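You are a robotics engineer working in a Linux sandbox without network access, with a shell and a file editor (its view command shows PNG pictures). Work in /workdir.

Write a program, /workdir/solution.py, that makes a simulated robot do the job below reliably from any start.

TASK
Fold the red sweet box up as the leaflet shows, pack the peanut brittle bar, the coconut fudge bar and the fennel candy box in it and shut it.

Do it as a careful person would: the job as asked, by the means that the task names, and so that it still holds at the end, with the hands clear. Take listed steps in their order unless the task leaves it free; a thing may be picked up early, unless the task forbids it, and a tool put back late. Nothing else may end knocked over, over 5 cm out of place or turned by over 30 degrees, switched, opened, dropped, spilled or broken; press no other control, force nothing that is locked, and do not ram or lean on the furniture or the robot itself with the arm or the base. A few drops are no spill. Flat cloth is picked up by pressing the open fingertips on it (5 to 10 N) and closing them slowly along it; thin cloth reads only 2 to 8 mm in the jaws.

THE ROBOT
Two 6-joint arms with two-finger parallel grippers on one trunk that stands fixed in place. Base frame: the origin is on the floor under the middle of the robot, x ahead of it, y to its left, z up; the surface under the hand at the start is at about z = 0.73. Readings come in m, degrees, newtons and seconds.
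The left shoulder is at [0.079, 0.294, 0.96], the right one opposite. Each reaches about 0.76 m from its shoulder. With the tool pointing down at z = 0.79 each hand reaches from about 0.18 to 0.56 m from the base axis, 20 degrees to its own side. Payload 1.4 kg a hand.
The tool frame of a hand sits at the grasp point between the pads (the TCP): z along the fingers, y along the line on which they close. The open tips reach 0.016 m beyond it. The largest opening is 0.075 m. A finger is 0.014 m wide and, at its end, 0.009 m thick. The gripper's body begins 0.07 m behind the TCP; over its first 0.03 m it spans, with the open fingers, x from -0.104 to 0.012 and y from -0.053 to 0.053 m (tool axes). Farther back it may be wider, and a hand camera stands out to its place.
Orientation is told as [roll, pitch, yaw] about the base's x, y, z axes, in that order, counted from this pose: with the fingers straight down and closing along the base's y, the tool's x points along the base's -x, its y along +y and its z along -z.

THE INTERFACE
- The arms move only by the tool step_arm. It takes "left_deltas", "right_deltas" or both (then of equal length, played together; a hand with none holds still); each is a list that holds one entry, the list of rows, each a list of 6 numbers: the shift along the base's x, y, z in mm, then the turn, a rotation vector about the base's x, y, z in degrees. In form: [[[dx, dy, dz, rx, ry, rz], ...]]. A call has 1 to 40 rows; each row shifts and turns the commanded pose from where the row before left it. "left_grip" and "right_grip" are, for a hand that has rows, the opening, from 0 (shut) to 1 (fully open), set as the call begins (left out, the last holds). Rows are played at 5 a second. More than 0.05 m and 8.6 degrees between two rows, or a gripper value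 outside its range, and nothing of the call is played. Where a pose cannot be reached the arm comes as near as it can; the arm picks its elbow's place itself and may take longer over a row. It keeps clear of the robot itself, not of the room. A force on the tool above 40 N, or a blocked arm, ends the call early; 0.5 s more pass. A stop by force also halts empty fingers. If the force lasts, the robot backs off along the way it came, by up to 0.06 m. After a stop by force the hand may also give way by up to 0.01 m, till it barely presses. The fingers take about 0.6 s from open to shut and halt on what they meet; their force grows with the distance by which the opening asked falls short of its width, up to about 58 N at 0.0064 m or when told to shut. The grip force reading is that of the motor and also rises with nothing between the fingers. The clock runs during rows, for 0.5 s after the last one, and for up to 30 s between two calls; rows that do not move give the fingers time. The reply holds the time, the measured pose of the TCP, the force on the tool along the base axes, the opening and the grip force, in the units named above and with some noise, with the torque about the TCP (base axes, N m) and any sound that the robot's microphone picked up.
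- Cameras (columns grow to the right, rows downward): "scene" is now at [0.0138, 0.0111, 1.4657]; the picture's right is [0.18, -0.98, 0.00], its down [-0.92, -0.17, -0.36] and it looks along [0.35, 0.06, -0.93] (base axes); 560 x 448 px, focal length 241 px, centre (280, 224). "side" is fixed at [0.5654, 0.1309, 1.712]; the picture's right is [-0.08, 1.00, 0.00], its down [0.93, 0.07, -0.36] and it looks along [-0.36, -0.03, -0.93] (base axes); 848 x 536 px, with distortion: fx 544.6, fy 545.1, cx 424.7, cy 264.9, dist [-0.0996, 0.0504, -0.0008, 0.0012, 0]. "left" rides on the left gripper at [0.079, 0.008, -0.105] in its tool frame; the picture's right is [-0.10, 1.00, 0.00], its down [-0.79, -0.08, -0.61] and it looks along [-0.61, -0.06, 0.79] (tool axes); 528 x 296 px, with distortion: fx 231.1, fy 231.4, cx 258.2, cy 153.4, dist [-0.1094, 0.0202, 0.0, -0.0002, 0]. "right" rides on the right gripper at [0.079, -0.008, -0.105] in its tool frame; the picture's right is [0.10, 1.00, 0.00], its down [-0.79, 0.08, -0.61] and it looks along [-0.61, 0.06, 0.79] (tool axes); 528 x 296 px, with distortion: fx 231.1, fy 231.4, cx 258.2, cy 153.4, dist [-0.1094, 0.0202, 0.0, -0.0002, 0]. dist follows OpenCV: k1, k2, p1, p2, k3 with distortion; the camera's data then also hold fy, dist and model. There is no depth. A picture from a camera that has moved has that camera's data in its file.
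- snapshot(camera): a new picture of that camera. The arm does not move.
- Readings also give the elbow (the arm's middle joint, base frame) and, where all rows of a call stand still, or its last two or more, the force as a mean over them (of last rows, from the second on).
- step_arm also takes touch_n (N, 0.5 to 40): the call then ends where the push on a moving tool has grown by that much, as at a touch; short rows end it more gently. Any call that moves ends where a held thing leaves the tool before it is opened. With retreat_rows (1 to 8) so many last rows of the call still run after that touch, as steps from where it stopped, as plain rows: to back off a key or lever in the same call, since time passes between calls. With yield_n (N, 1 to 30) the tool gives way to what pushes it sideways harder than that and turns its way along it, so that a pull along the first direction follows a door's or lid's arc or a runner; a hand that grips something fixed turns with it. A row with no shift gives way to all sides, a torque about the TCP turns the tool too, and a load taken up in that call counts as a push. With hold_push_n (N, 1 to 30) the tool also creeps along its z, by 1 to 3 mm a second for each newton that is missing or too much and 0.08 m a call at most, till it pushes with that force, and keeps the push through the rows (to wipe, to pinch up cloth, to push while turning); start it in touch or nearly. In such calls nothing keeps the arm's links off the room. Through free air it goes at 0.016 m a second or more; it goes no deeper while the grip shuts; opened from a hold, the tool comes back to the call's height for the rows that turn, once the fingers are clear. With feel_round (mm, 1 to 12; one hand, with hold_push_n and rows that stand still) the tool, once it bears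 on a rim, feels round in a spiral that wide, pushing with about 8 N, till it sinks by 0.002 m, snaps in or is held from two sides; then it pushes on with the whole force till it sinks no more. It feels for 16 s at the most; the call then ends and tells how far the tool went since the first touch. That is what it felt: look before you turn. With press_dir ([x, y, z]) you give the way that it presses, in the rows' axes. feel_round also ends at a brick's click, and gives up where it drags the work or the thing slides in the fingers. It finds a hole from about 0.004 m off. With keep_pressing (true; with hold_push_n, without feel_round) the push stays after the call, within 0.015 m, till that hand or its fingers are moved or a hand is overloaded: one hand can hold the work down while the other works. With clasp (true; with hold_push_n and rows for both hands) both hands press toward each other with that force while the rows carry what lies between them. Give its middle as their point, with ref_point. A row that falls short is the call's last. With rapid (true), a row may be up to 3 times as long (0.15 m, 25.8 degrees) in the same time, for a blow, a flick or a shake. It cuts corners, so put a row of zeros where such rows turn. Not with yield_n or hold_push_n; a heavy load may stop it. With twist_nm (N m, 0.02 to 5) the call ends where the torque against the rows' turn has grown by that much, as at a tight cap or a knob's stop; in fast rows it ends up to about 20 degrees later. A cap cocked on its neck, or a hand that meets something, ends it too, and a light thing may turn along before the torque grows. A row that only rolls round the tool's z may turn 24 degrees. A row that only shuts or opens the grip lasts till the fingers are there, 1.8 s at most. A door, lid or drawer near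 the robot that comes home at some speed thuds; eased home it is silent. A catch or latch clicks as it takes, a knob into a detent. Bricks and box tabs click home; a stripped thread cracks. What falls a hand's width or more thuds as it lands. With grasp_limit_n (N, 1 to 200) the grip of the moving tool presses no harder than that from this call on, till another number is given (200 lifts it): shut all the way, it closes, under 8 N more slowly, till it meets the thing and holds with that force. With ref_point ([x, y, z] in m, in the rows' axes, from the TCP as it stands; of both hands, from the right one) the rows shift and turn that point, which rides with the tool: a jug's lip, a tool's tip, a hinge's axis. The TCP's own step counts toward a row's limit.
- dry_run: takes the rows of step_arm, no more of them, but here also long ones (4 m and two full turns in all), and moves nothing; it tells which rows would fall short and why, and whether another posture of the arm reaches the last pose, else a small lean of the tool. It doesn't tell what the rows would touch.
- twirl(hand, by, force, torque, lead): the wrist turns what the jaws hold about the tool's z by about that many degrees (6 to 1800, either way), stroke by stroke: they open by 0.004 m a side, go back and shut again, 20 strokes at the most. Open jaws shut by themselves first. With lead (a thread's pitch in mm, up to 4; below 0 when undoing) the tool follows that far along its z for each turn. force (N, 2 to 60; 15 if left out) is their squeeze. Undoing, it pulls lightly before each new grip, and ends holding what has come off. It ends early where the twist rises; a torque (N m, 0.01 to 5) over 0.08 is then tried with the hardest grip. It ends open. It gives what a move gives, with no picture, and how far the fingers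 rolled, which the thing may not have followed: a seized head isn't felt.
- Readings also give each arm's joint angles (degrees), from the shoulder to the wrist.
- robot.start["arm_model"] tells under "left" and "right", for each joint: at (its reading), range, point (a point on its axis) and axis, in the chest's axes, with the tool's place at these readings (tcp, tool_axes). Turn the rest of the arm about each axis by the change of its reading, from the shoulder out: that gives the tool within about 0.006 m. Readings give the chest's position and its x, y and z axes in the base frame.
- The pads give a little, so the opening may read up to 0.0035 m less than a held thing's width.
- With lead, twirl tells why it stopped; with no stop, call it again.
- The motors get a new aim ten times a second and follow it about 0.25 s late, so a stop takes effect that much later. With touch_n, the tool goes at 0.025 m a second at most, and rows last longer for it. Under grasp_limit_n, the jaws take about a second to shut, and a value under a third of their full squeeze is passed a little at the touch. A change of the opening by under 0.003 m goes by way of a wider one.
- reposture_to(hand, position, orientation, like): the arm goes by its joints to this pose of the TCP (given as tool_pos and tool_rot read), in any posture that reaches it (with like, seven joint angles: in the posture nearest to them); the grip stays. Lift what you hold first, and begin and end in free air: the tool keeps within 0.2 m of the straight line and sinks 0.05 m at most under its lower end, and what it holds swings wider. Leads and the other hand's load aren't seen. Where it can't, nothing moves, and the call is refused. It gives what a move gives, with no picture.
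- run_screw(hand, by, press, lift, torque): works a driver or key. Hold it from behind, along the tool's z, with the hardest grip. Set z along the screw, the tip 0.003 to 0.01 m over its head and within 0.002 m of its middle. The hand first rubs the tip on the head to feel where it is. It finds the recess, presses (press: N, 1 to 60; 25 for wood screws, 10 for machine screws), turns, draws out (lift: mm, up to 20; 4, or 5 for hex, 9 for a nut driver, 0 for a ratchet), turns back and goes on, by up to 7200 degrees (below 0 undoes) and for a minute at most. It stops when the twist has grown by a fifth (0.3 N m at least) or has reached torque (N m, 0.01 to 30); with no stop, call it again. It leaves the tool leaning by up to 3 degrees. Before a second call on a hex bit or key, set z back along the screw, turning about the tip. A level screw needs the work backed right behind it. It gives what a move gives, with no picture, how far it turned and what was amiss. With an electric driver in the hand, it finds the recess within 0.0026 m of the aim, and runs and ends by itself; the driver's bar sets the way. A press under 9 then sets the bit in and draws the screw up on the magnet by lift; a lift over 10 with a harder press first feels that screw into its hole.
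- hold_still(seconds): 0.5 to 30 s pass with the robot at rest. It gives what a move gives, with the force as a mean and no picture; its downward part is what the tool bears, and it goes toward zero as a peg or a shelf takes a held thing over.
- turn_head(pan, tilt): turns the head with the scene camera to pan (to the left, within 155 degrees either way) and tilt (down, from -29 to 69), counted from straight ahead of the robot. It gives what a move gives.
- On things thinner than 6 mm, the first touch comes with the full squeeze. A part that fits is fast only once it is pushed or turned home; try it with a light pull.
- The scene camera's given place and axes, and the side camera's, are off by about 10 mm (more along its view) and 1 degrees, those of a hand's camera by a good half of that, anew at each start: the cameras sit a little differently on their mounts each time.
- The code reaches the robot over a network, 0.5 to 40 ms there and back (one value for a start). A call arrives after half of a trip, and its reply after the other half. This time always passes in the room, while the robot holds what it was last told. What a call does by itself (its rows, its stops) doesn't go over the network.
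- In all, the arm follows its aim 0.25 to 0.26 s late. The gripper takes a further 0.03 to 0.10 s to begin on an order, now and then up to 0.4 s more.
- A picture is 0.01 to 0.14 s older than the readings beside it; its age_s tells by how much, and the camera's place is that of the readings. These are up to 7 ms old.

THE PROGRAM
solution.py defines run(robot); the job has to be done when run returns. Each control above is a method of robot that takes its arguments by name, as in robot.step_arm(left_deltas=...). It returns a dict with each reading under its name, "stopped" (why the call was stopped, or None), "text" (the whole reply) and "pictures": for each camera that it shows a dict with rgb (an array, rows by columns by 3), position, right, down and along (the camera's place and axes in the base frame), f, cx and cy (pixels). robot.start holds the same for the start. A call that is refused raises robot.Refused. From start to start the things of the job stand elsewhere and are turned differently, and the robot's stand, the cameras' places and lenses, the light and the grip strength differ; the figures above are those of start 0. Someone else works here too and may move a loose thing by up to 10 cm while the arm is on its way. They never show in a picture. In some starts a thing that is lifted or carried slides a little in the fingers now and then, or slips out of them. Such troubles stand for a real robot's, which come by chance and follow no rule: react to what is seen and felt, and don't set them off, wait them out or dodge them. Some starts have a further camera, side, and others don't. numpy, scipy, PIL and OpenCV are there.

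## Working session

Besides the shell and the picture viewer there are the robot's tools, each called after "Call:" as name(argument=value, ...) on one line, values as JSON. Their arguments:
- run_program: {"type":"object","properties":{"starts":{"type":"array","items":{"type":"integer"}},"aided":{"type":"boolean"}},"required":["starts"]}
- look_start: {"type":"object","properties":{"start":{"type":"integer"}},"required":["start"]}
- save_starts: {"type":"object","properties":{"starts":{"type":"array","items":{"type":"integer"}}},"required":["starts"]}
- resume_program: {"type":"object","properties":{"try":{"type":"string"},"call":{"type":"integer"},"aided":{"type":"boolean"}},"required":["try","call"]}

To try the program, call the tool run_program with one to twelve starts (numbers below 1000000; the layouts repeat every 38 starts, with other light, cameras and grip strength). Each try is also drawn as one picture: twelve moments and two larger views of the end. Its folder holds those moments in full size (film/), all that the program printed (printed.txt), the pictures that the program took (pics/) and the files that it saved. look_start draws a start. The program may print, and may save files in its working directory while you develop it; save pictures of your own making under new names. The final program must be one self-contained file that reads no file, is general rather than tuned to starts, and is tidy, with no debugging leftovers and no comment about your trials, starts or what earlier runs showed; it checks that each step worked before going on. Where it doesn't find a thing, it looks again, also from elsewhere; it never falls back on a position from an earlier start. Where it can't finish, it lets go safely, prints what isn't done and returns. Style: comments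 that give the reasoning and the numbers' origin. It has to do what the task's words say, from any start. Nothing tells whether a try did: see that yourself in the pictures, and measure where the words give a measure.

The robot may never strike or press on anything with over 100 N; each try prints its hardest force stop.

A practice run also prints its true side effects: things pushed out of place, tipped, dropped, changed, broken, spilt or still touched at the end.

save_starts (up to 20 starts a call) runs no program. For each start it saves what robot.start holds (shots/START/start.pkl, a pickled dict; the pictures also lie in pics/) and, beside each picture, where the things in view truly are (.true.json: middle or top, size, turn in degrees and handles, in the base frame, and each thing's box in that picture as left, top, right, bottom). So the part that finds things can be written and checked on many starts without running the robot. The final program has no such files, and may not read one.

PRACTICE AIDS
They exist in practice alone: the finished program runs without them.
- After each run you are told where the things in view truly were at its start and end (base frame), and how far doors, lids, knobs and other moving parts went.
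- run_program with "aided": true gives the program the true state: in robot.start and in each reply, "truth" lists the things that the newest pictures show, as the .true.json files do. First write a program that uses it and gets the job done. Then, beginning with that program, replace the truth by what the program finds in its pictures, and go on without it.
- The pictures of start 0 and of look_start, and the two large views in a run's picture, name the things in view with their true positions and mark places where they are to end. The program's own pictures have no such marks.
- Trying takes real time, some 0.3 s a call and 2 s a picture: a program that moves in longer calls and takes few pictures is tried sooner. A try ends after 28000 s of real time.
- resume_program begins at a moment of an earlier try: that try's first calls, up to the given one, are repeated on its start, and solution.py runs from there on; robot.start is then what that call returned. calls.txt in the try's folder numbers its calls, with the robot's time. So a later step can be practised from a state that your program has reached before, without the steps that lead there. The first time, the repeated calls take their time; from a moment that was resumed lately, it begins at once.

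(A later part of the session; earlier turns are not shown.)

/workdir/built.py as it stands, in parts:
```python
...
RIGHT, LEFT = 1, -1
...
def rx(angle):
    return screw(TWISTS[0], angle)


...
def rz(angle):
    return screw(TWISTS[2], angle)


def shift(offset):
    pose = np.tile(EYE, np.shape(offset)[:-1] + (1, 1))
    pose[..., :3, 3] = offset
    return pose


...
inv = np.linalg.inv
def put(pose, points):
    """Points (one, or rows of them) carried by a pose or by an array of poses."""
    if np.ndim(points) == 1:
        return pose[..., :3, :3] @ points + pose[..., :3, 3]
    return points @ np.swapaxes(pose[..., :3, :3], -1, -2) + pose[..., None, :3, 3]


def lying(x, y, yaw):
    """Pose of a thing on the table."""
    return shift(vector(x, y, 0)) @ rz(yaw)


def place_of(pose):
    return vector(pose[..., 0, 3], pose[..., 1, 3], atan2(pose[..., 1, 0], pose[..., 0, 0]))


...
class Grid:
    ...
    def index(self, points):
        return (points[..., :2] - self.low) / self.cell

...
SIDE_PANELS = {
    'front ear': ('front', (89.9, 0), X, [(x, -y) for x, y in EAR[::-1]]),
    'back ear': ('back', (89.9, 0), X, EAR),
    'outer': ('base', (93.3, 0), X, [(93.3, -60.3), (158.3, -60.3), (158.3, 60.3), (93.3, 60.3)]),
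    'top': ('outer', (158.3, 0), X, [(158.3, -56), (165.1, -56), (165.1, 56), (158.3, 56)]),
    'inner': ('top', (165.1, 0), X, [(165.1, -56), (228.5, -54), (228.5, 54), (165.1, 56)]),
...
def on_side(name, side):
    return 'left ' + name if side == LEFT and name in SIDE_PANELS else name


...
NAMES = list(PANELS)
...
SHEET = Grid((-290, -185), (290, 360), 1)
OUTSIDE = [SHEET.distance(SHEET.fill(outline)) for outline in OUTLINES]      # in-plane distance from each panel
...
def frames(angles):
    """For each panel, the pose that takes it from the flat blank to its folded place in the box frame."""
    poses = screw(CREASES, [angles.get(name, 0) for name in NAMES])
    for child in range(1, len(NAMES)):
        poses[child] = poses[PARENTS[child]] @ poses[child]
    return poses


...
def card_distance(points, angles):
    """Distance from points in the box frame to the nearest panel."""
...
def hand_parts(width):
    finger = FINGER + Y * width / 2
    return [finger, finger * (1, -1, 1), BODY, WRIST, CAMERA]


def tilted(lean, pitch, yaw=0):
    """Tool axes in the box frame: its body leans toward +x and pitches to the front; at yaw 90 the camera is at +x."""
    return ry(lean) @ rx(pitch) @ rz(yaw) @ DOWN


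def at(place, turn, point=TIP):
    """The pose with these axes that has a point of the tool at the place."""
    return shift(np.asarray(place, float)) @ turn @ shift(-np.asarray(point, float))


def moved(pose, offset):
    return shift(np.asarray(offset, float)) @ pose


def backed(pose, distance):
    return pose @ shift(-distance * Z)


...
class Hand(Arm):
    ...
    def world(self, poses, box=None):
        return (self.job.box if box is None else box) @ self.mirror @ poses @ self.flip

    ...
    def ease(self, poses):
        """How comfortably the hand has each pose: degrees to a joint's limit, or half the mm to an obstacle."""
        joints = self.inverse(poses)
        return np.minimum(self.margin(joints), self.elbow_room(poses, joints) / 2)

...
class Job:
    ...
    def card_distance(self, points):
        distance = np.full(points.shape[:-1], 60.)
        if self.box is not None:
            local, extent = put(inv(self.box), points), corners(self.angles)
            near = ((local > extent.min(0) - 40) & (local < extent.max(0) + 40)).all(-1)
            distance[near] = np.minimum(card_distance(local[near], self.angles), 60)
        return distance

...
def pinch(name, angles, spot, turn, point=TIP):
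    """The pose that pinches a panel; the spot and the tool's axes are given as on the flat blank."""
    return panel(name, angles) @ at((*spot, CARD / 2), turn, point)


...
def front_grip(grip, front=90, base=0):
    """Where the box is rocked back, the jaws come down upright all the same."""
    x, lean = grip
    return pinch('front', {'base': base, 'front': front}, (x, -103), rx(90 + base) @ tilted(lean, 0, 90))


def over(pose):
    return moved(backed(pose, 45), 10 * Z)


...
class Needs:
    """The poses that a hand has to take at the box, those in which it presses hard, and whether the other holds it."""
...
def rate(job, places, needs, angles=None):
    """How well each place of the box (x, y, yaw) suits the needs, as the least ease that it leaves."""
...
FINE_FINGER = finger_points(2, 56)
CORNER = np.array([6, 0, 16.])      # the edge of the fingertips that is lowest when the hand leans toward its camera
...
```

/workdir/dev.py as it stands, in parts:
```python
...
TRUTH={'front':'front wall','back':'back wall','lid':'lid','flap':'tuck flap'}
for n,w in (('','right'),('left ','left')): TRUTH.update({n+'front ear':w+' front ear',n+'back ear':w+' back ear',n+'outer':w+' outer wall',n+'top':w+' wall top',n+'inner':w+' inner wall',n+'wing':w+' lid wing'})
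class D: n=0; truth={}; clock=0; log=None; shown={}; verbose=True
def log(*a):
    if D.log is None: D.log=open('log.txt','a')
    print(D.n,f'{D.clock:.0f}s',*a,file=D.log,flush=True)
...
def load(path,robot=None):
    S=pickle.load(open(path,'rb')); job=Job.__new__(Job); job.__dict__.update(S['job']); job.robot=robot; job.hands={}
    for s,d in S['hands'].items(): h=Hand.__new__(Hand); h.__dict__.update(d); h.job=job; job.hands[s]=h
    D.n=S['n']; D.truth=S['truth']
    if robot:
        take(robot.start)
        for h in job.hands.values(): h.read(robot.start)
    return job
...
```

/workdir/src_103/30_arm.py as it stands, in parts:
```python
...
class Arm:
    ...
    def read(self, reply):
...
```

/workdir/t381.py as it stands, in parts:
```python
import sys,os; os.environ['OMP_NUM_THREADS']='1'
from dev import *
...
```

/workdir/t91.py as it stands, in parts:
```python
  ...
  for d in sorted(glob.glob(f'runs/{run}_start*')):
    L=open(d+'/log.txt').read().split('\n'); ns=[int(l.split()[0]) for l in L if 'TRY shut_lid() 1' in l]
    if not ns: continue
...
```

```bash
cd /workdir; cat src/40_hand.py
```

```text
# ---------------------------------------------------------------------------------------------------- the hands

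DOWN = frame(-Y, -X, -Z)            # in the box frame: fingers down, closing along x, the camera toward the front
FLIP = np.diag([1., -1, 1, 1])      # keeps a mirrored tool frame right-handed
OPEN = 75
ARM_GAP = 160                       # the robot stops an arm whose middle line comes this near to the other's
BEAM = np.array([(-200, -421, 73), (147, 421, 117)])        # the plate under the arms; it can overhang the table


def finger_points(spacing, length):
    """Points on the finger at +y when the jaws are shut: a blunt tip, and a gusset that grows toward the tool's -x."""
    zs, backs, thicknesses = np.transpose([(-55, -65, 19), (-40, -52, 19), (-26, -41, 13), (-13, -30, 9),
                                           (0, -19, 9), (8, -11, 9), (16, -5, 9)])
    return np.array([(x, y, z) for z in np.arange(16, -length, -spacing)
                     for back in [np.interp(z, zs, backs)]
                     for x in np.linspace(back, 6, 2 + int((6 - back) / spacing / 2))
                     for y in (0, np.interp(z, zs, thicknesses))])


def block(low, high, spacing):
    """Points on the surface of a cuboid."""
    axes = [np.linspace(a, b, 2 + int((b - a) / spacing)) for a, b in zip(low, high)]
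    points = vector(*np.meshgrid(*axes)).reshape(-1, 3)
    return points[((points == low) | (points == high)).any(1)]


FINGER = finger_points(9, 70)
BODY = block((-104, -53, -100), (12, 53, -70), 22)
WRIST = block((-80, -36, -190), (-10, 36, -125), 40)
MOTOR = 38 * unit(block((-1, -1, -1), (1, 1, 1), 2))        # that of the wrist's middle joint, as a ball
CAMERA = put(shift(vector(79, 0, -105)) @ ry(-37.6), block((-21, -21, -25), (21, 21, 0), 30))
BALLS = np.array([(-45, 0, -85, 58), (-45, 0, -125, 52), (-44, 0, -166, 52), (75, 0, -115, 28),
                  (0, 0, 5, 12), (-25, 0, -40, 35)], float)         # the hand in rough: centres and radii
# The robot refuses any command that brings one of these balls to the beam or the shoulder, as dry_run reports.
GUARD = np.array([(x, y * side, z, radius) for x, y, z, radius in (
    (-5, 37, 4, 31), (-4.5, 44, -28, 31), (-4, 51, -59, 31), (-75, 41, -53, 42), (-71, 28, -104, 42), (-44, 0, -87, 46),
    (-48, 0, -135, 46), (-50, 0, -181, 46), (89, 0, -119, 27), (63, 0, -117, 27)) for side in {1, np.sign(-y) or 1}])


def beam_distance(points):
    beyond = np.maximum(BEAM[0] - points, points - BEAM[1])
    return norm(np.maximum(beyond, 0)) + np.minimum(beyond.max(-1), 0)


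def hand_parts(width):
    finger = FINGER + Y * width / 2
    return [finger, finger * (1, -1, 1), BODY, WRIST, CAMERA]


def tilted(lean, pitch, yaw=0):
    """Tool axes in the box frame: its body leans toward +x and pitches to the front; at yaw 90 the camera is at +x."""
    return ry(lean) @ rx(pitch) @ rz(yaw) @ DOWN


def at(place, turn, point=TIP):
    """The pose with these axes that has a point of the tool at the place."""
    return shift(np.asarray(place, float)) @ turn @ shift(-np.asarray(point, float))


def moved(pose, offset):
    return shift(np.asarray(offset, float)) @ pose


def backed(pose, distance):
    return pose @ shift(-distance * Z)


def random_turns(rng, count):
    """Tool axes with the fingers within 60 degrees of straight down."""
    return rz(rng.uniform(0, 360, count)) @ ry(180 - 60 * np.sqrt(rng.random(count))) @ rz(rng.uniform(0, 360, count))


def ramp(a, b, count):
    """Evenly spaced values after a, up to b."""
    return np.linspace(a, b, count + 1)[1:]


class Hand(Arm):
    """go and travel take world poses; move and approach take poses in the box frame, mirrored for the left hand."""

    def __init__(self, job, side):
        super().__init__(side, job.robot.start)
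        self.job, self.mirror = job, np.diag([side, 1., 1, 1])
        self.flip = EYE if side == RIGHT else FLIP
        self.mount = inv(self.reported) @ camera_pose(job.robot.start['pictures'][self.name])
        self.load = np.zeros((0, 3))                # points of a sweet in the jaws
        self.holding = None                         # the grip with which it holds the box

    @property
    def other(self):
        return self.job.hands[-self.side]

    @property
    def angles(self):
        """The box's fold angles as this hand sees them: its own side is the right one."""
        swap = {on_side(name, a): on_side(name, a * self.side) for name in SIDE_PANELS for a in (RIGHT, LEFT)}
        return {name: self.job.angles[swap.get(name, name)] for name in NAMES}

    def expect(self, *outcomes):
        self.job.expect(*[{on_side(name, self.side): angle for name, angle in outcome.items()} for outcome in outcomes])

    def world(self, poses, box=None):
        return (self.job.box if box is None else box) @ self.mirror @ poses @ self.flip

    def local(self, poses):
        return self.mirror @ inv(self.job.box) @ poses @ self.flip

    def here(self):
        return self.local(self.pose())

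    def there(self):
        return self.local(self.aim)

    def go(self, *poses, grip=None, squeeze=200, force=None, point=TIP, step=30, turn=7, wait=0):
        """Move in straight lines through the poses, by at most step mm and turn degrees a row.

        force is what the given point of the tool presses with at the end; a plain number presses down.
        """
        way, last = [], self.aim
        for pose in np.concatenate([np.reshape(part, (-1, 4, 4)) for part in poses or [last]]):
            change = difference(pose, last)
            way += list(between(last, pose, ramp(0, 1, 1 + int(max(norm(change[:3]) / step, norm(change[3:]) / turn)))))
            last = pose
        if force is None:
            force, point = self.force, self.point
        force = -force * Z if np.isscalar(force) else force
        way += [last] * (int(norm(force - self.force) / 4) - len(way))      # a quicker rise trips the force stop
        extras = {} if grip is None else {self.name + '_grip': min(grip / OPEN, 1), 'grasp_limit_n': squeeze}
        rows = np.vstack([self.rows(np.array(way), force, np.asarray(point, float)), np.zeros((wait, 6))])
        for first in range(0, len(rows), 40):
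            reply = self.job.call('step_arm', **{self.name + '_deltas': [rows[first:first + 40].tolist()]}, **extras)
            if any('out of reach' in key for key in reply):
                self.settle()
                raise OutOfReach(f'the {self.name} hand fell short')
            if reply['stopped']:
                # Card that slides off a fingertip stops a call too. That is harmless, but both arms go slack.
                holder = self.other.aim, self.other.force, self.other.point
                self.reset()
                self.other.reset()
                if 'left the tool' not in reply['stopped']:
                    raise Trouble(reply['stopped'])
                if self.other.holding:
                    self.other.go(holder[0], force=holder[1], point=holder[2])
                nearest = norm(difference(np.array(way), self.aim) * (1, 1, 1, 3, 3, 3)).argmin()
                return self.go(way[nearest:], grip=grip, squeeze=squeeze, force=force, point=point, step=step,
                               wait=wait)
        return reply

    def settle(self):
        """Command the present pose outright: after rows that fell short, the robot's command is not their sum."""
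        pose, listed = self.reported, list(self.listed)
        self.reset()
        self.job.call('reposture_to', hand=self.name, position=((pose[:3, 3] + TABLE * Z) / 1000).tolist(), like=listed,
                      orientation=Rotation.from_matrix((pose @ ry(180))[:3, :3]).as_euler('xyz', True).tolist())

    def lag(self):
        """How far the tool is from its aim; a degree counts as 3 mm."""
        return norm(difference(self.aim, self.pose()) * (1, 1, 1, 3, 3, 3))

    def check_arrival(self, most):
        if self.lag() > most:
            self.settle()
            raise OutOfReach(f'the {self.name} arm did not arrive')

    def move(self, *poses, force=None, point=TIP, **options):
        if force is not None and not np.isscalar(force):
            force = (self.job.box @ self.mirror)[:3, :3] @ force
        return self.go(*map(self.world, poses), force=force, point=put(self.flip, np.asarray(point, float)), **options)

    def insist(self, point, direction, most=8):
        """Push harder along a direction of the box frame until the point has got to its aim. Returns the push."""
        way = (self.job.box @ self.mirror)[:3, :3] @ direction
        point = put(self.flip, np.asarray(point, float))
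        for _ in range(3):
            short = (put(self.aim, point) - put(self.pose(), point)) @ way
            softness = 1000 * DEG * SOFTNESS @ self.torques(self.joints, way, point) ** 2       # mm for each N
            force = self.force + way * short / softness
            if abs(short) < 2.5 or norm(force) > most:
                break
            self.go(force=force, point=point)
        return self.force @ way

    # ---- keeping clear

    def links(self, joints):
        """Points along the arm's middle line, from the elbow to the wrist."""
        pose, _, points = self.forward(joints)
        nodes = np.stack([points[..., 2, :], points[..., 3, :], put(pose, BALLS[2, :3])], -2)
        return np.array([np.interp((0, .25, .5, .75, 1, 1.5, 2), range(3), row) for row in np.eye(3)]).T @ nodes

    def motor(self, poses):
        """The middle of the motor that stands out from the wrist, away from the shoulder. The hand rolls under it."""
        roll = self.inverse(poses)[..., 5] + self.errors[5]
        return (poses @ shift(vector(-44 - 66 * cos(roll), self.side * 66 * sin(roll), -166)))[..., :3, 3]

    def points(self, poses, width):
        own = put(poses, np.vstack([*hand_parts(width), self.load]))
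        return np.concatenate([own, self.motor(poses)[..., None, :] + MOTOR], -2)

    def bulk(self):
        """The hand and the forearm where they are now, as convex sets of points."""
        links, cube = self.links(self.joints), block((-45,) * 3, (45,) * 3, 99)
        return ([put(self.pose(), part) for part in hand_parts(self.width)] + [self.motor(self.pose()) + MOTOR]
                + [np.vstack([a + cube, b + cube]) for a, b in zip(links, links[1:])])

    def elbow_room(self, poses, joints):
        """Distance of the hand and the forearm from the room's things and from where the robot refuses to go."""
        commands, _, points = self.forward(joints)
        shoulder, forearm, room = points[..., 1:2, :], points[..., 2:4, :], self.job.room
        centres, guards = put(poses, BALLS[:, :3]), put(commands, GUARD[:, :3])
        mast = norm(centres[..., :2]) - 15
        gaps = [np.minimum(room.clearance(centres), mast) - BALLS[:, 3],
                np.minimum(room.clearance(forearm) - 45, beam_distance(forearm) - 65),
                room.clearance(self.motor(poses))[..., None] - 33,
                np.minimum(beam_distance(guards), norm(guards - shoulder) - 40) - GUARD[:, 3]]
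        return np.concatenate(gaps, -1).min(-1)

    def ease(self, poses):
        """How comfortably the hand has each pose: degrees to a joint's limit, or half the mm to an obstacle."""
        joints = self.inverse(poses)
        return np.minimum(self.margin(joints), self.elbow_room(poses, joints) / 2)

    def clearances(self, joints, width):
        """Distances from the table, the card, the other hand, the room and the other arm; what is wanted of each."""
        poses = self.true(joints)[0]
        points = self.points(poses, width)
        other = self.other
        hand = cKDTree(other.points(other.pose(), other.width)).query(points, distance_upper_bound=60)[0]
        arm = cKDTree(other.links(other.joints)).query(self.links(joints))[0] - ARM_GAP
        found = vector(points[..., 2].min(-1), self.job.card_distance(points).min(-1), np.minimum(hand.min(-1), 60),
                       self.elbow_room(poses, joints), arm.min(-1))
        return found, np.array([45, 22, 30, 15, 12])

    def travel(self, pose, grip=None):
        """Go to a pose through free air, by the joints; where the direct way is not clear, round by sampled points."""
        goal, miss = self.solve(pose)
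        if miss > 10:
            raise OutOfReach(f'the {self.name} arm cannot reach')
        width, ends = self.width if grip is None else grip, np.array([self.planned, goal])
        at_ends, wanted = self.clearances(ends, width)
        rated, options, rng = [], [ends], self.job.rng
        for attempt in range(20):
            for nodes in options:
                counts = 1 + (np.abs(np.diff(nodes, axis=0)).max(-1) / 4).astype(int)
                path = np.vstack([ramp(a, b, count) for a, b, count in zip(nodes, nodes[1:], counts)])
                tips = put(self.forward(np.vstack([ends[0], path]))[0], TIP)
                gone = np.cumsum(norm(np.diff(tips, axis=0)))[:, None]
                # Near its ends a way may be as tight as they are.
                needed = np.minimum(wanted, np.minimum(at_ends[0] + .25 * gone, at_ends[1] + .25 * (gone[-1] - gone)))
                lacking = np.maximum(needed - self.clearances(path, width)[0], 2).max(1)
                rated.append((lacking.max() + lacking.sum() / 100, lacking.max(), path, nodes))
            rated.sort(key=lambda option: option[0])
            if rated[0][1] < 3.5 + attempt / 3:
                path = rated.pop(0)[2]
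                if self.permitted(path):
                    self.go(self.true(path)[0], grip=grip, force=0, step=50, turn=8.5)
                    return self.check_arrival(18)
                rated = []
            # New detours are tried beside changes to the best ones so far.
            vias = [self.detours(pose, 40 + 12 * attempt) for _ in range(7)]
            vias += [nodes[1:-1] + rng.normal(0, 6, nodes[1:-1].shape) for *_, nodes in rated[:2] * 3 if len(nodes) > 2]
            low = np.maximum(self.low + 3, (-180, -90, 25, -90, 0, -120))
            options = [np.vstack([ends[0], np.clip(via, low, self.high - 3), goal]) for via in vias]
        raise OutOfReach(f'the {self.name} hand finds no clear way')

    def permitted(self, path):
        """Whether the robot lets the arm pass through these joint angles."""
        commands = np.concatenate([[self.command], self.forward(path[::-1][::1 + len(path) // 40][::-1])[0]])
        rows = difference(commands[1:], commands[:-1])
        return 'fall short' not in self.job.call('dry_run', **{self.name + '_deltas': [rows.tolist()]})['text']

    def detours(self, pose, size):
        """One or two random sets of joint angles above the ends of a way."""
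        rng, ends = self.job.rng, (self.aim, pose)
        if rng.random() < .4:
            ends = [self.true((self.planned + self.inverse(pose)) / 2)[0]]
        return np.array([self.inverse(moved(backed(end, rng.uniform(0, size)), rng.normal(0, size / 2.5, 3)
                                            + Z * rng.uniform(0, size))) for end in ends])

    def retreat(self):
        """Let go of whatever the fingers touch, and draw them back."""
        self.holding, self.load = None, np.zeros((0, 3))
        self.job.fresh &= not 5 < self.job.angles['back'] < 45      # the box may rock back
        self.go(force=0)
        self.go(grip=max(self.width + 10, 26), wait=3)
        for back, up in ((50, 15), (25, 40), (0, 50)):
            pose = moved(backed(self.aim, back), up * Z)
            if self.ease(pose) > min(self.ease(self.aim), 2):
                return self.go(pose, step=15)

    def approach(self, pose, grip=None):
        self.travel(self.world(pose), grip)

    def upright(self, places, tilt=0, yaw=0):
        """World poses with the fingertips at the places, the camera toward the shoulder, the fingers tilted out."""
        away = places - self.pivots[0]
        return at(places, rz(atan2(away[..., 1], away[..., 0])) @ ry(180 - tilt) @ rz(yaw))

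    def park(self):
        """Get out of the other hand's way."""
        poses = np.array([self.upright(vector(x, -self.side * y, z), tilt)
                          for z, tilt in ((280, 22), (215, 0)) for y in (350, 305, 260) for x in (290, 250, 330)])
        found, wanted = self.clearances(self.inverse(poses), OPEN)
        pose = poses[np.minimum((found - wanted).min(1), np.minimum(self.ease(poses) - 5, 0)).argmax()]
        if norm(put(self.aim, TIP) - put(pose, TIP)) > 20:
            self.travel(pose)

    def clear_way(self):
        if not self.other.holding:
            self.other.park()

    # ---- looking

    def snap(self):
        view = View(self, self.job.call('snapshot', camera=self.name)['pictures'][self.name])
        self.blind = view.border | shadow(self.mount, *hand_parts(OPEN)[:3])
        return view

    def snap_from(self, pose):
        """A list with the view from there, or an empty one if the hand cannot get there."""
        try:
            self.travel(pose, OPEN)
        except OutOfReach:
            return []
        return [self.snap()]

    def lookouts(self, points, near, far):
        """Random poses with the camera aimed at the points, their joint angles, and the share of the points in view."""
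        rng, count = self.job.rng, 4000
        turns = random_turns(rng, count)
        # The aim lies above the picture's middle, clear of the fingers.
        aims = self.mount @ rx(rng.uniform(0, 22, count)) @ shift(np.outer(rng.uniform(near, far, count), Z))
        poses = shift((points.min(0) + points.max(0)) / 2 - (turns @ aims)[:, :3, 3]) @ turns
        poses = poses[(self.ease(poses) > 8) & ((poses @ self.mount)[:, 0, 3] > 200)][:300]     # not from over the beam
        joints = self.inverse(poses)
        found, wanted = self.clearances(joints, OPEN)
        poses, joints = (values[(found > wanted + 5).all(1)] for values in (poses, joints))
        return poses, joints, 1 - look_up(self.blind, project(EYE, put(inv(poses @ self.mount), points))).mean(-1)
```

```bash
cd /workdir; cat src/30_arm.py | sed -n 1,163p; grep -n "AJAR\|JAMMED\|UNTUCKED\|TUCKED\|^SHUT" src/*.py | head; cat > t46.py <<'E'
from dev import *
base={'front':90,'back':90,'front ear':90,'back ear':90,'outer':90,'top':85,'inner':95,'wing':100}
base|={on_side(k,LEFT):v for k,v in base.items() if k in SIDE_PANELS}
def gaps(pose,ang,width=34):
    parts=hand_parts(width); out=[]
    only={k:v for k,v in ang.items()}
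    fr=frames(ang)
    for part in parts:
        pts=put(pose,part); d=[]
        for n in ('lid','flap','wing'):
            i=NAMES.index(n); flat=put(inv(fr[i]),pts); d.append(np.hypot(np.maximum(SHEET.read(OUTSIDE[i],flat),0),flat[:,2]-1.5).min()-1.5)
        out.append(min(d))
    return np.rint(out).astype(int), round(put(pose,np.vstack(parts))[:,2].min())
for lid,flap in ((0,0),(20,20),(30,16),(30,55),(40,60),(50,70)):
    a=base|{'lid':lid,'flap':flap}; print(lid,flap)
    for g in ((50,45),(60,40),(40,55),(30,60),(20,65)):
        p=front_grip(g); print('  ',g,gaps(p,a),gaps(over(p),a), card_distance(put(p,np.vstack(hand_parts(34)[:1])),a).min().round(),card_distance(put(p,np.vstack(hand_parts(34)[1:2])),a).min().round())
E
python3 t46.py
```

```text
# ---------------------------------------------------------------------------------------------------- the arms

TIP = np.array([0, 0, 16.])         # middle of the fingertips, in the tool frame

# The joints are soft. These figures, per joint from the shoulder out, come from a fit of the hand's measured poses.
FRICTION = np.array([.27, .85, .6, .5, .42, .45])       # how far a moving joint trails its command
SAG = np.array([.03, -.1, .35, -.2, 0, .03])            # where it rests, counted from its command
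SOFTNESS = 1 / DEG / np.array([72, 65, 80, 12, 12.5, 12.5])     # degrees for each N m of outer load
FLEX = np.array([0, .05, .01, .48, .86, .71])           # unread bending, degrees for each N m of the arm's weight
GIVE = np.array([.06, .07, .06, .07, .11, .1])          # unread share of the lag behind the command
MASSES = np.array([0, 1.4, 1, .5, .4, .6])              # kg, the link after each joint

# What has to be calibrated on the spot, with its mean and spread: the six joints' zeros, the shift and turn of the
# shoulder, and the shift and turn of the tool.
ERROR_MEAN = np.array([0, 0, .3, 0, 0, 0, 0, 0, 0, 0, -.85, 0, 1.65, 0, 0, 0, 0, 0])
ERROR_SPREAD = np.array([.3, .4, .4, 3, 2, 3, 12, 4, 4, .2, .3, .2, .5, .5, .5, .3, .3, .3])


class Arm:
    """Where an arm truly is, and which commands put it where it should be."""

    def __init__(self, side, start):
        self.side, self.name = side, 'right' if side == RIGHT else 'left'
        model = start['arm_model'][self.name]
        self.live = [0, 1, 3, 4, 5, 6]                  # the third of the seven listed joints is a dummy
        chest = Z * (1000 * start['chest position'][2] - TABLE)
        self.axes = unit(np.array(model['axis'], float)[self.live])
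        self.pivots = 1000 * np.array(model['point'])[self.live] + chest
        self.twists = np.array([twist(axis, point) for axis, point in zip(self.axes, self.pivots)])
        self.zero = np.array(model['at'])[self.live]
        self.low, self.high = np.array(model['range'], float)[self.live].T
        self.low[2] = 17                                # the elbow is straight at 14 degrees
        left, _, right = np.linalg.svd(np.array(model['tool_axes']))
        self.tool = frame(*(left @ right), 1000 * np.array(model['tcp']) + chest)
        self.errors = ERROR_MEAN.copy()
        self.read(start)
        self.reset()

    def read(self, reply):
        roll, pitch, yaw = reply[self.name + '_tool_rot']
        position = 1000 * np.array(reply[self.name + '_tool_pos']) - TABLE * Z
        self.reported = shift(position) @ rz(yaw) @ ry(pitch) @ rx(roll) @ ry(180)
        # The joints are told to 0.1 degree only, so they are trimmed to fit the finer tool position.
        self.listed = reply[self.name + '_joint angles']
        joints = np.array(self.listed)[self.live]
        pose, axes, points = self.forward(joints)
        lever = np.cross(axes, pose[:3, 3] - points) * DEG
        self.joints = joints + lever @ np.linalg.solve(lever.T @ lever + 12 * np.eye(3), position - pose[:3, 3])
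        self.width = 1000 * reply[self.name + '_gripper_width']

    def reset(self):
        """After a stop the robot takes the measured pose as its command."""
        self.command, self.commanded = self.reported, self.joints
        self.planned, self.lead = self.joints, np.zeros(6)
        self.aim = self.pose()
        self.force, self.point = np.zeros(3), np.zeros(3)

    def forward(self, joints):
        """The ideal arm's tool pose, joint axes and a point on each axis."""
        links = screw(self.twists, joints - self.zero)
        for i in range(1, 6):
            links[..., i, :, :] = links[..., i - 1, :, :] @ links[..., i, :, :]
        axes = dot(links[..., :3, :3], self.axes[:, None])
        points = dot(links[..., :3, :3], self.pivots[:, None]) + links[..., :3, 3]
        return links[..., 5, :, :] @ self.tool, axes, points

    def true(self, joints, lag=0, errors=None):
        """Like forward, with the arm's errors and its bending under its own weight."""
        errors = self.errors if errors is None else errors
        pose, axes, points = self.forward(joints)
        centres = (points + points[..., [0, 2, 3, 4, 4, 5], :]) / 2
        centres[..., 4, :], centres[..., 5, :] = points[..., 5, :], put(pose, -100 * Z)
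        outward = np.triu(np.ones((6, 6))) * MASSES
        weight = -9.81e-3 * np.cross(axes, outward @ centres - outward.sum(1)[:, None] * points)[..., 2]
        lag = lag + np.zeros(6)
        play = .2 * np.tanh(lag / .17) * (np.arange(6) == 0)        # backlash of the first joint
        pose, axes, points = self.forward(joints + errors[..., :6] + FLEX * weight + GIVE * lag + play)
        shoulder = shift(self.pivots[0]) @ nudge(errors[..., 6:12]) @ shift(-self.pivots[0])
        return shoulder @ pose @ nudge(errors[..., 12:]), axes, points

    def pose(self):
        return self.true(self.joints, self.joints - self.commanded)[0]

    def inverse(self, pose):
        """Joint readings for tool poses in closed form, good to a degree or so. The lengths are the arm model's."""
        x, y, z = np.moveaxis(pose[..., :3, :3], -1, 0)
        wrist = put(pose, np.array([-44, 0, -166.3])) - self.errors[6:9] - (*self.pivots[0, :2], self.pivots[1, 2])
        bearing = atan2(wrist[..., 1], wrist[..., 0])
        out, across = vector(cos(bearing), sin(bearing), 0), vector(-sin(bearing), cos(bearing), 0)
        pitch = atan2(dot(z, out), z[..., 2]) % 360
        ahead = cos(pitch)[..., None] * out - sin(pitch)[..., None] * Z
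        u, v = norm(wrist[..., :2]) - 20 - 74 * sin(pitch), wrist[..., 2] - 74 * cos(pitch)
        upper, fore, crook = 264, np.hypot(60, 245), atan2(60, 245)
        stretch = (u * u + v * v - upper ** 2 - fore ** 2) / (2 * upper * fore)
        bend = np.arccos(np.clip(stretch, -1, 1)) / DEG
        shoulder = atan2(u, v) - atan2(fore * sin(bend), upper + fore * cos(bend))
        elbow = bend + crook
        joints = vector(self.side * bearing, shoulder, elbow - 200 * np.maximum(stretch - 1, 0),
                        pitch - shoulder - elbow, np.arccos(np.clip(self.side * dot(z, across), -1, 1)) / DEG,
                        self.side * atan2(-dot(ahead, y), dot(ahead, x)))
        return joints - self.errors[:6]

    def margin(self, joints):
        """Degrees to the nearest joint limit. Those of a nearly straight elbow give little reach, and count half."""
        to_limits = np.minimum(joints - self.low, self.high - joints)[..., [0, 1, 3, 4, 5]].min(-1)
        return np.minimum(to_limits, np.minimum((joints[..., 2] - 25) / 2, self.high[2] - joints[..., 2]))

    def solve(self, poses, lag=0, joints=None):
        """Joint readings at which the tool truly has these poses, and by how much each pose is missed."""
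        joints = self.inverse(poses) if joints is None else joints
        weights = np.array([1, 1, 1, 3.5, 3.5, 3.5])                # a degree counts as 3.5 mm
        for _ in range(10):
            joints = np.clip(joints, self.low + .6, self.high - .6)
            pose, axes, points = self.true(joints, lag)
            miss = difference(poses, pose) * weights
            if np.abs(miss).max() < .05:
                break
            effect = np.concatenate([np.cross(axes, pose[..., None, :3, 3] - points) * DEG, axes], -1) * weights
            pull = dot(effect, miss[..., None, :])
            effect[np.where(pull > 0, self.high - joints, joints - self.low) < .61] = 0     # it stays at its limit
            damping = .003 + .04 * norm(miss)[..., None, None]      # keeps a stretched arm from overshooting
            normal = effect @ np.swapaxes(effect, -1, -2) + damping * np.eye(6)
            joints = joints + np.clip(np.linalg.solve(normal, effect @ miss[..., None])[..., 0], -15, 15)
        return np.clip(joints, self.low + .6, self.high - .6), norm(miss)

    def torques(self, joints, force, point):
        """N m at each joint for a force at a point of the tool."""
        pose, axes, points = self.forward(joints)
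        return np.cross(axes, put(pose, point)[..., None, :] - points) @ force / 1000

    def pressing(self, poses, force):
        """The poses that have to be commanded for the fingertips to press down with this force."""
        joints = self.inverse(poses)
        return self.true(joints + SOFTNESS * self.torques(joints, -force * Z, TIP))[0]

    def rows(self, poses, force, point):
        """Rows for step_arm that take the tool through the poses while its push changes to the given force.

        Each joint is commanded ahead by its friction, in the direction in which it moves, and by its share of the
        force: that is all that makes the soft arm arrive within a millimetre, or press with a known force.
        """
        joints, miss = self.solve(poses, -self.lead)
        if miss.max() > 20:
            raise OutOfReach(f'the {self.name} arm cannot reach')
        share = np.linspace(0, 1, len(poses) + 1)[1:, None]
        load = SOFTNESS * ((1 - share) * self.torques(joints, self.force, self.point)
                           + share * self.torques(joints, force, point))
        joints = self.solve(poses, -self.lead - load, joints)[0]
        pressing = self.force.any()
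        last = self.planned if pressing else self.joints
        leads = [self.lead if pressing else self.commanded - self.joints + SAG]
        for change in np.diff(np.vstack([last, joints]), axis=0):
            leads.append(np.clip(leads[-1] + 4 * change, -FRICTION, FRICTION))
        joints = self.solve(poses, -np.array(leads[1:]) - load, joints)[0]
        commanded = np.clip(joints + leads[1:] + load - SAG, self.low + .6, self.high - .6)
        commands = np.concatenate([[self.command], self.forward(commanded)[0]])
        self.command, self.commanded, self.planned, self.lead = commands[-1], commanded[-1], joints[-1], leads[-1]
        self.aim, self.force, self.point = poses[-1], force, point
        rows = difference(commands[1:], commands[:-1])
        parts = 1 + np.maximum(norm(rows[:, :3]) / 49, norm(rows[:, 3:]) / 8.5).astype(int)     # a row's limits
        return np.repeat(rows / parts[:, None], parts, 0)

src/80_fold.py:384:AJAR, TUCKED = 24, 62       # angles of the lid: past the second, the flap's tip is below the rim of the front wall
src/80_fold.py:385:SHUT, JAMMED = {'lid': 90, 'flap': 88}, {'lid': 12, 'flap': 66}
src/80_fold.py:386:UNTUCKED = {'lid': 35, 'flap': 66}, {'lid': 48, 'flap': 66}
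src/80_fold.py:426:    ajar, start = job.angles['lid'] > AJAR, (job.angles['lid'], job.angles['flap'])
src/80_fold.py:474:    hand.expect(SHUT, *UNTUCKED)
src/80_fold.py:485:                hand.expect(JAMMED, *UNTUCKED)
src/80_fold.py:507:        hand.expect(*UNTUCKED)
src/80_fold.py:519:    hand.expect(SHUT, *UNTUCKED)
src/80_fold.py:524:    if job.angles['lid'] > TUCKED:
src/80_fold.py:526:    elif job.angles['lid'] > AJAR and job.done[-2:] != [fold_flap] * 2:
0 0
   (50, 45) (array([ 77,  24,  10,  55, 124]), 41) (array([ 78,  28,  44,  95, 152]), 83) 16.0 5.0
   (60, 40) (array([ 77,  25,  10,  56, 127]), 42) (array([ 78,  29,  46,  93, 155]), 86) 15.0 1.0
   (40, 55) (array([ 77,  25,   8,  57, 125]), 28) (array([ 78,  32,  46, 105, 154]), 64) 16.0 3.0
   (30, 60) (array([ 77,  25,   8,  55, 121]), 13) (array([ 78,  31,  43, 102, 150]), 46) 16.0 3.0
   (20, 65) (array([ 77,  24,   8,  52, 118]), -1) (array([ 77,  29,  41,  99, 145]), 28) 16.0 2.0
20 20
   (50, 45) (array([ 51,   2,   1,  20, 118]), 41) (array([ 51,  12,   4,  58, 147]), 83) 16.0 2.0
   (60, 40) (array([ 50,   1,   1,  17, 122]), 42) (array([ 51,  14,   3,  56, 149]), 86) 15.0 1.0
   (40, 55) (array([ 51,   0,   2,  37, 117]), 28) (array([ 52,  14,  12,  71, 150]), 64) 16.0 -0.0
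   (30, 60) (array([ 50,   2,   3,  41, 112]), 13) (array([ 51,  11,  12,  74, 144]), 46) 16.0 2.0
   (20, 65) (array([ 51,   0,   2,  46, 108]), -1) (array([ 51,  10,  16,  77, 138]), 28) 16.0 0.0
30 16
   (50, 45) (array([ 41,  -1,  -1,  16, 116]), 41) (array([ 41,   6,  11,  65, 144]), 83) 16.0 -1.0
   (60, 40) (array([ 41,   4,   0,  14, 120]), 42) (array([ 42,   6,  11,  64, 145]), 86) 15.0 1.0
   (40, 55) (array([ 40,   1,  -1,  31, 115]), 28) (array([ 42,   6,  19,  74, 148]), 64) 16.0 1.0
   (30, 60) (array([ 41,  -1,  -1,  33, 109]), 13) (array([ 40,   3,  18,  75, 142]), 46) 16.0 -1.0
   (20, 65) (array([ 41,  -1,   0,  35, 103]), -1) (array([ 40,   0,  18,  77, 135]), 28) 16.0 -1.0
30 55
   (50, 45) (array([ 28,  -1,  -1,  36, 116]), 41) (array([ 25,   6,  30,  87, 144]), 83) 16.0 -1.0
   (60, 40) (array([ 27,   4,  -1,  37, 120]), 42) (array([ 26,   7,  32,  88, 144]), 86) 15.0 1.0
   (40, 55) (array([ 31,   1,   1,  39, 115]), 28) (array([ 33,   6,  32,  89, 148]), 64) 16.0 1.0
   (30, 60) (array([ 34,  -1,   2,  37, 109]), 13) (array([ 33,   3,  31,  87, 142]), 46) 16.0 -1.0
   (20, 65) (array([ 36,  -1,   0,  36, 103]), -1) (array([ 35,   0,  29,  85, 135]), 28) 16.0 -1.0
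40 60
   (50, 45) (array([  3,  -1,  -1,  42, 113]), 41) (array([ 13,   3,  38,  92, 140]), 83) 3.0 -1.0
   (60, 40) (array([  3,  -1,   0,  43, 117]), 42) (array([ 14,   6,  41,  95, 141]), 86) 3.0 -1.0
   (40, 55) (array([  4,   0,  -1,  46, 113]), 28) (array([ 17,   1,  40,  95, 145]), 64) 4.0 -0.0
   (30, 60) (array([  4,  -1,  -1,  42, 106]), 13) (array([ 16,  -1,  37,  92, 140]), 46) 4.0 -1.0
   (20, 65) (array([ 6, -1,  0, 39, 99]), -1) (array([ 16,   0,  33,  89, 132]), 28) 6.0 -1.0
50 70
   (50, 45) (array([  1,  -1,  -1,  50, 110]), 41) (array([  4,   0,  47, 103, 138]), 83) 1.0 -1.0
   (60, 40) (array([  1,  -1,   0,  53, 114]), 42) (array([  9,   2,  51, 106, 140]), 86) 1.0 -1.0
   (40, 55) (array([  1,  -1,   2,  52, 110]), 28) (array([  7,  -1,  46, 102, 142]), 64) 1.0 -1.0
   (30, 60) (array([ -1,  -1,   0,  49, 104]), 13) (array([  3,  -1,  42,  98, 138]), 46) -1.0 -1.0
   (20, 65) (array([ 0, -1,  0, 46, 97]), -1) (array([  1,  -1,  37,  93, 129]), 28) -0.0 -1.0
```

```bash
cd /workdir; cat ed.py; cat > t47.py <<'E'
import os; os.environ['OMP_NUM_THREADS']='1'
from dev import *
base={'front':90,'back':90,'front ear':90,'back ear':90,'outer':90,'top':85,'inner':95,'wing':100}
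base|={on_side(k,LEFT):v for k,v in base.items() if k in SIDE_PANELS}
def gap(pose,ang,width=0):
    pts=put(pose,np.vstack(hand_parts(width))); fr=frames(ang); d=[]
    for n in ('lid','flap','wing'):
        i=NAMES.index(n); flat=put(inv(fr[i]),pts); d.append(np.hypot(np.maximum(SHEET.read(OUTSIDE[i],flat),0),flat[:,2]-1.5).min()-1.5)
    return round(min(d))
PIN={(l,s):at((86,-56,66),rz(-s)@tilted(l,0,90),CORNER) for l in (35,45,55) for s in (-20,0,20,40,60)}
def pose_at(lid,flap): return pinch('flap',{'back':90,'lid':lid,'flap':flap},(0,271.5),rx(-90)@tilted(35,0,90))
for k,p in PIN.items():
    own=put(p,np.vstack(hand_parts(0)))
    hh=[round(cKDTree(own).query(put(pose_at(*a),np.vstack(hand_parts(40)))*(-1,1,1))[0].min()) for a in ((30,16),(35,66),(48,66),(10,80),(-25,88),(0,48))]
    print(k,[gap(p,base|{'lid':l,'flap':f}) for l,f in ((0,0),(20,20),(30,16),(35,66),(48,66),(58,60))],'low',round(own[:,2].min()),'hand gap',hh)
for d in sorted(glob.glob('runs/10[24]_start*')):
    L=open(d+'/log.txt').read()
    import re
    m=re.search(r'(\d+) \d+s TRY shut_lid\(\) 1',L)
    if not m: continue
    job=load(f'{d}/st/{int(m.group(1)):04d}.pkl'); out=[]
    for back,start in ((60,(30,16)),(0,(35,66)),(10,(48,66))):
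        place=place_of(job.box@shift(back*Y)); job.angles|={'lid':start[0],'flap':start[1]}
        poses=[moved(backed(pose_at(*start),40),25*Z),pose_at(*start),pose_at(-start[0]/2-6,88)]
        res=[]
        for h in job.hands.values():
            own=h.ease(h.world(np.array(poses),lying(*place))).min()
            for k,p in PIN.items():
                if k[0]==35 and k[1]<40 or k[1]<0: continue
                n=Needs(h,poses); n.held=True; n.poses+=[(h.other,p,0),(h.other,over(p),0)]
                res.append((round(rate(job,place[None],n)[0],1),h.name[0],k,round(own)))
        out.append(max(res))
    print(d[5:],place_of(job.box)+(0,0,90),out)
E
python3 t47.py
```

```text
def sub(f,a,b):
    f=f if '.' in f else __import__('glob').glob(f'/workdir/src/{f}*')[0]
    s=open(f).read(); assert s.count(a)==1,(f,s.count(a),a); open(f,'w').write(s.replace(a,b))
(35, -20) [11, -1, -1, 0, 1, 0] low 66 hand gap [28, 38, 61, 23, 9, 24]
(35, 0) [21, -1, 0, -1, 0, 0] low 66 hand gap [36, 42, 61, 20, 11, 39]
(35, 20) [30, 1, -1, -1, -1, -1] low 66 hand gap [21, 32, 55, 18, 10, 28]
(35, 40) [35, 1, 2, 0, 0, 0] low 66 hand gap [14, 26, 45, 11, 8, 25]
(35, 60) [40, 9, 1, -1, -1, 0] low 66 hand gap [17, 24, 39, 11, 3, 20]
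(45, -20) [18, -1, 0, 0, 1, 0] low 66 hand gap [48, 62, 73, 46, 33, 44]
(45, 0) [31, 1, 4, 6, 4, 3] low 66 hand gap [59, 65, 73, 37, 34, 57]
(45, 20) [43, 9, 3, 8, 3, 3] low 66 hand gap [42, 51, 71, 30, 30, 44]
(45, 40) [49, 18, 5, 8, 4, 4] low 66 hand gap [30, 43, 62, 28, 17, 32]
(45, 60) [52, 26, 6, 4, 1, 0] low 66 hand gap [24, 35, 50, 22, 7, 28]
(55, -20) [26, 1, 11, 14, 7, 5] low 53 hand gap [71, 80, 75, 70, 55, 68]
(55, 0) [44, 14, 17, 17, 10, 5] low 53 hand gap [80, 80, 75, 60, 58, 74]
(55, 20) [54, 32, 23, 19, 9, 6] low 53 hand gap [65, 71, 73, 42, 54, 61]
(55, 40) [56, 37, 26, 20, 5, 4] low 53 hand gap [48, 56, 72, 32, 42, 49]
(55, 60) [59, 40, 28, 15, 3, 3] low 53 hand gap [34, 43, 56, 25, 23, 37]
102_start13 [370.9  18.9   6. ] [(np.float32(12.0), 'r', (55, 40), 40), (np.float32(-50.8), 'l', (55, 60), -51), (np.float32(-69.4), 'l', (55, 60), -69)]
102_start15 [340.9 -40.9  -1.3] [(np.float32(12.0), 'r', (55, 40), 34), (np.float32(-46.3), 'l', (55, 60), -46), (np.float32(-65.8), 'l', (55, 60), -66)]
102_start19 [361.1 -20.1   0.5] [(np.float32(10.7), 'r', (55, 60), 37), (np.float32(-48.8), 'l', (55, 60), -49), (np.float32(-67.2), 'l', (55, 60), -67)]
102_start20 [342.6   1.5  -6.3] [(np.float32(12.0), 'r', (55, 40), 42), (np.float32(-47.9), 'r', (55, 60), -48), (np.float32(-67.6), 'r', (55, 60), -68)]
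102_start25 [327.7 -26.9  -0.4] [(np.float32(12.0), 'r', (55, 40), 35), (np.float32(-49.6), 'l', (55, 60), -50), (np.float32(-68.6), 'l', (55, 60), -69)]
102_start27 [383.1  21.1   5. ] [(np.float32(12.0), 'r', (55, 60), 41), (np.float32(-45.9), 'r', (55, 60), -46), (np.float32(-63.2), 'r', (55, 60), -63)]
102_start29 [401.3 -31.  -16.2] [(np.float32(12.0), 'r', (55, 60), 42), (np.float32(-45.5), 'r', (55, 60), -46), (np.float32(-64.9), 'l', (55, 60), -65)]
102_start31 [ 339.2 -103.3  -24.1] [(np.float32(12.0), 'r', (55, 60), 23), (np.float32(-42.8), 'l', (55, 60), -43), (np.float32(-59.9), 'l', (55, 60), -60)]
102_start32 [343.9 -43.4   0.8] [(np.float32(12.0), 'r', (55, 40), 33), (np.float32(-42.3), 'l', (55, 60), -42), (np.float32(-61.8), 'l', (55, 60), -62)]
102_start36 [374.4 -30.    0.1] [(np.float32(12.0), 'r', (55, 60), 40), (np.float32(-47.0), 'l', (55, 60), -47), (np.float32(-66.0), 'l', (55, 60), -66)]
102_start37 [397.   40.9   5. ] [(np.float32(12.0), 'r', (55, 60), 41), (np.float32(-38.3), 'r', (55, 60), -38), (np.float32(-56.0), 'r', (55, 60), -56)]
104_start381 [426.7  65.3  12.8] [(np.float32(12.0), 'r', (55, 60), 38), (np.float32(-32.1), 'r', (55, 60), -32), (np.float32(-49.4), 'r', (55, 60), -49)]
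```

```bash
cd /workdir; cat > t48.py <<'E'
import os,re; os.environ['OMP_NUM_THREADS']='1'
from dev import *
base={'front':90,'back':90,'front ear':90,'back ear':90,'outer':90,'top':85,'inner':95,'wing':100}
base|={on_side(k,LEFT):v for k,v in base.items() if k in SIDE_PANELS}
def gap(pose,ang,width=0,names=('lid','wing','outer','front','top')):
    pts=put(pose,np.vstack([FINE_FINGER+Y*width/2,(FINE_FINGER+Y*width/2)*(1,-1,1),*hand_parts(width)])); fr=frames(ang); d=[]
    for n in names:
        i=NAMES.index(n); flat=put(inv(fr[i]),pts); d.append(np.hypot(np.maximum(SHEET.read(OUTSIDE[i],flat),0),flat[:,2]-1.5).min()-1.5)
    return round(min(d))
PIN={(l,s):at((86,-56,66),rz(-s)@tilted(l,0,90),CORNER) for l in (55,) for s in (0,20,40,60)}
G={35:(0,271.5),55:(40,278),70:(48,280),85:(52,282)}
def pose_at(lean,lid,flap): return pinch('flap',{'back':90,'lid':lid,'flap':flap},G[lean],rx(-90)@tilted(lean,0,90))
for lean in G:
    print(lean,'open',[gap(pose_at(lean,*a),base|{'lid':a[0],'flap':a[1]},34) for a in ((30,16),(35,66),(48,66),(0,48),(0,66))],'shut',[gap(pose_at(lean,*a),base|{'lid':a[0],'flap':a[1]},3) for a in ((-20,88),(-25,66))])
for d in sorted(glob.glob('runs/10[24]_start*')):
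    L=open(d+'/log.txt').read()
    m=re.search(r'(\d+) \d+s TRY shut_lid\(\) 1',L)
    if not m: continue
    job=load(f'{d}/st/{int(m.group(1)):04d}.pkl'); out=[]
    for back,start in ((0,(35,66)),(10,(48,66))):
        place=place_of(job.box@shift(back*Y)); job.angles|={'lid':start[0],'flap':start[1]}
        for lean in (55,70,85):
            poses=[backed(pose_at(lean,*start),45),pose_at(lean,*start),pose_at(lean,-start[0]/2-6,66)]
            res=[]
            for h in job.hands.values():
                own=h.ease(h.world(np.array(poses),lying(*place)))
                for k,p in PIN.items():
                    n=Needs(h,poses); n.held=True; n.poses+=[(h.other,p,0),(h.other,over(p),0)]
                    res.append((round(float(rate(job,place[None],n)[0])),h.name[0],k[1],*np.rint(own).astype(int).tolist()))
            out.append(max(res))
    print(d[9:],' '.join(str(o).replace(' ','').replace("'",'') for o in out))
E
python3 t48.py
```

```text
35 open [32, 32, 23, 32, 32] shut [28, 28]
55 open [36, 20, 20, 34, 20] shut [12, 31]
70 open [38, 14, 14, 29, 14] shut [11, 26]
85 open [39, 12, 12, 26, 12] shut [8, 24]
start13 (-77,r,60,-77,-58,47) (-66,r,60,-66,-53,28) (-46,r,60,-46,-38,10) (-83,r,60,-83,-70,45) (-77,r,60,-77,-65,26) (-62,r,60,-62,-49,9)
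start15 (-76,l,60,-76,-57,42) (-75,l,60,-75,-57,39) (-55,l,60,-55,-45,22) (-82,l,60,-82,-69,49) (-81,l,60,-81,-67,37) (-64,l,60,-64,-55,20)
start19 (-77,l,60,-77,-58,44) (-72,l,60,-72,-56,32) (-51,l,60,-51,-43,14) (-83,l,60,-83,-69,48) (-80,l,60,-80,-67,30) (-62,l,60,-62,-53,13)
start20 (-81,r,60,-81,-61,35) (-86,r,60,-86,-65,31) (-67,r,60,-67,-54,19) (-85,r,60,-85,-72,44) (-88,r,60,-88,-73,34) (-74,r,60,-74,-62,17)
start25 (-83,l,60,-83,-63,36) (-85,l,60,-85,-65,32) (-65,l,60,-65,-54,22) (-86,l,60,-86,-72,46) (-87,l,60,-87,-73,37) (-72,l,60,-72,-62,20)
start27 (-66,r,60,-66,-50,48) (-56,r,60,-56,-44,30) (-37,r,60,-37,-30,12) (-75,r,60,-75,-62,43) (-68,r,60,-68,-57,28) (-51,r,60,-51,-41,11)
start29 (-55,l,60,-55,-43,37) (-46,l,60,-46,-35,19) (-30,l,60,-30,-31,2) (-69,l,60,-69,-58,33) (-67,l,60,-67,-53,19) (-35,l,60,-35,-54,2)
start31 (-52,l,60,-52,-40,41) (-41,l,60,-41,-32,22) (-64,l,60,-64,-20,5) (-66,l,60,-66,-55,34) (-59,l,60,-59,-48,21) (-90,l,60,-90,-34,4)
start32 (-71,l,60,-71,-53,43) (-71,l,60,-71,-53,39) (-53,l,60,-53,-43,23) (-78,l,60,-78,-65,48) (-77,l,60,-77,-63,38) (-62,l,60,-62,-52,21)
start36 (-74,l,60,-74,-56,46) (-70,l,60,-70,-54,38) (-50,l,60,-50,-42,20) (-82,l,60,-82,-68,47) (-79,l,60,-79,-65,36) (-61,l,60,-61,-52,19)
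start37 (-56,r,60,-56,-41,46) (-47,r,60,-47,-36,31) (-29,r,60,-29,-24,13) (-67,r,60,-67,-54,40) (-60,r,60,-60,-49,29) (-42,r,60,-42,-34,12)
start381 (-41,r,60,-41,-30,38) (-31,r,60,-31,-23,27) (-20,r,60,-20,-11,9) (-55,r,60,-55,-44,30) (-47,r,60,-47,-38,26) (-38,r,60,-38,-22,9)
```

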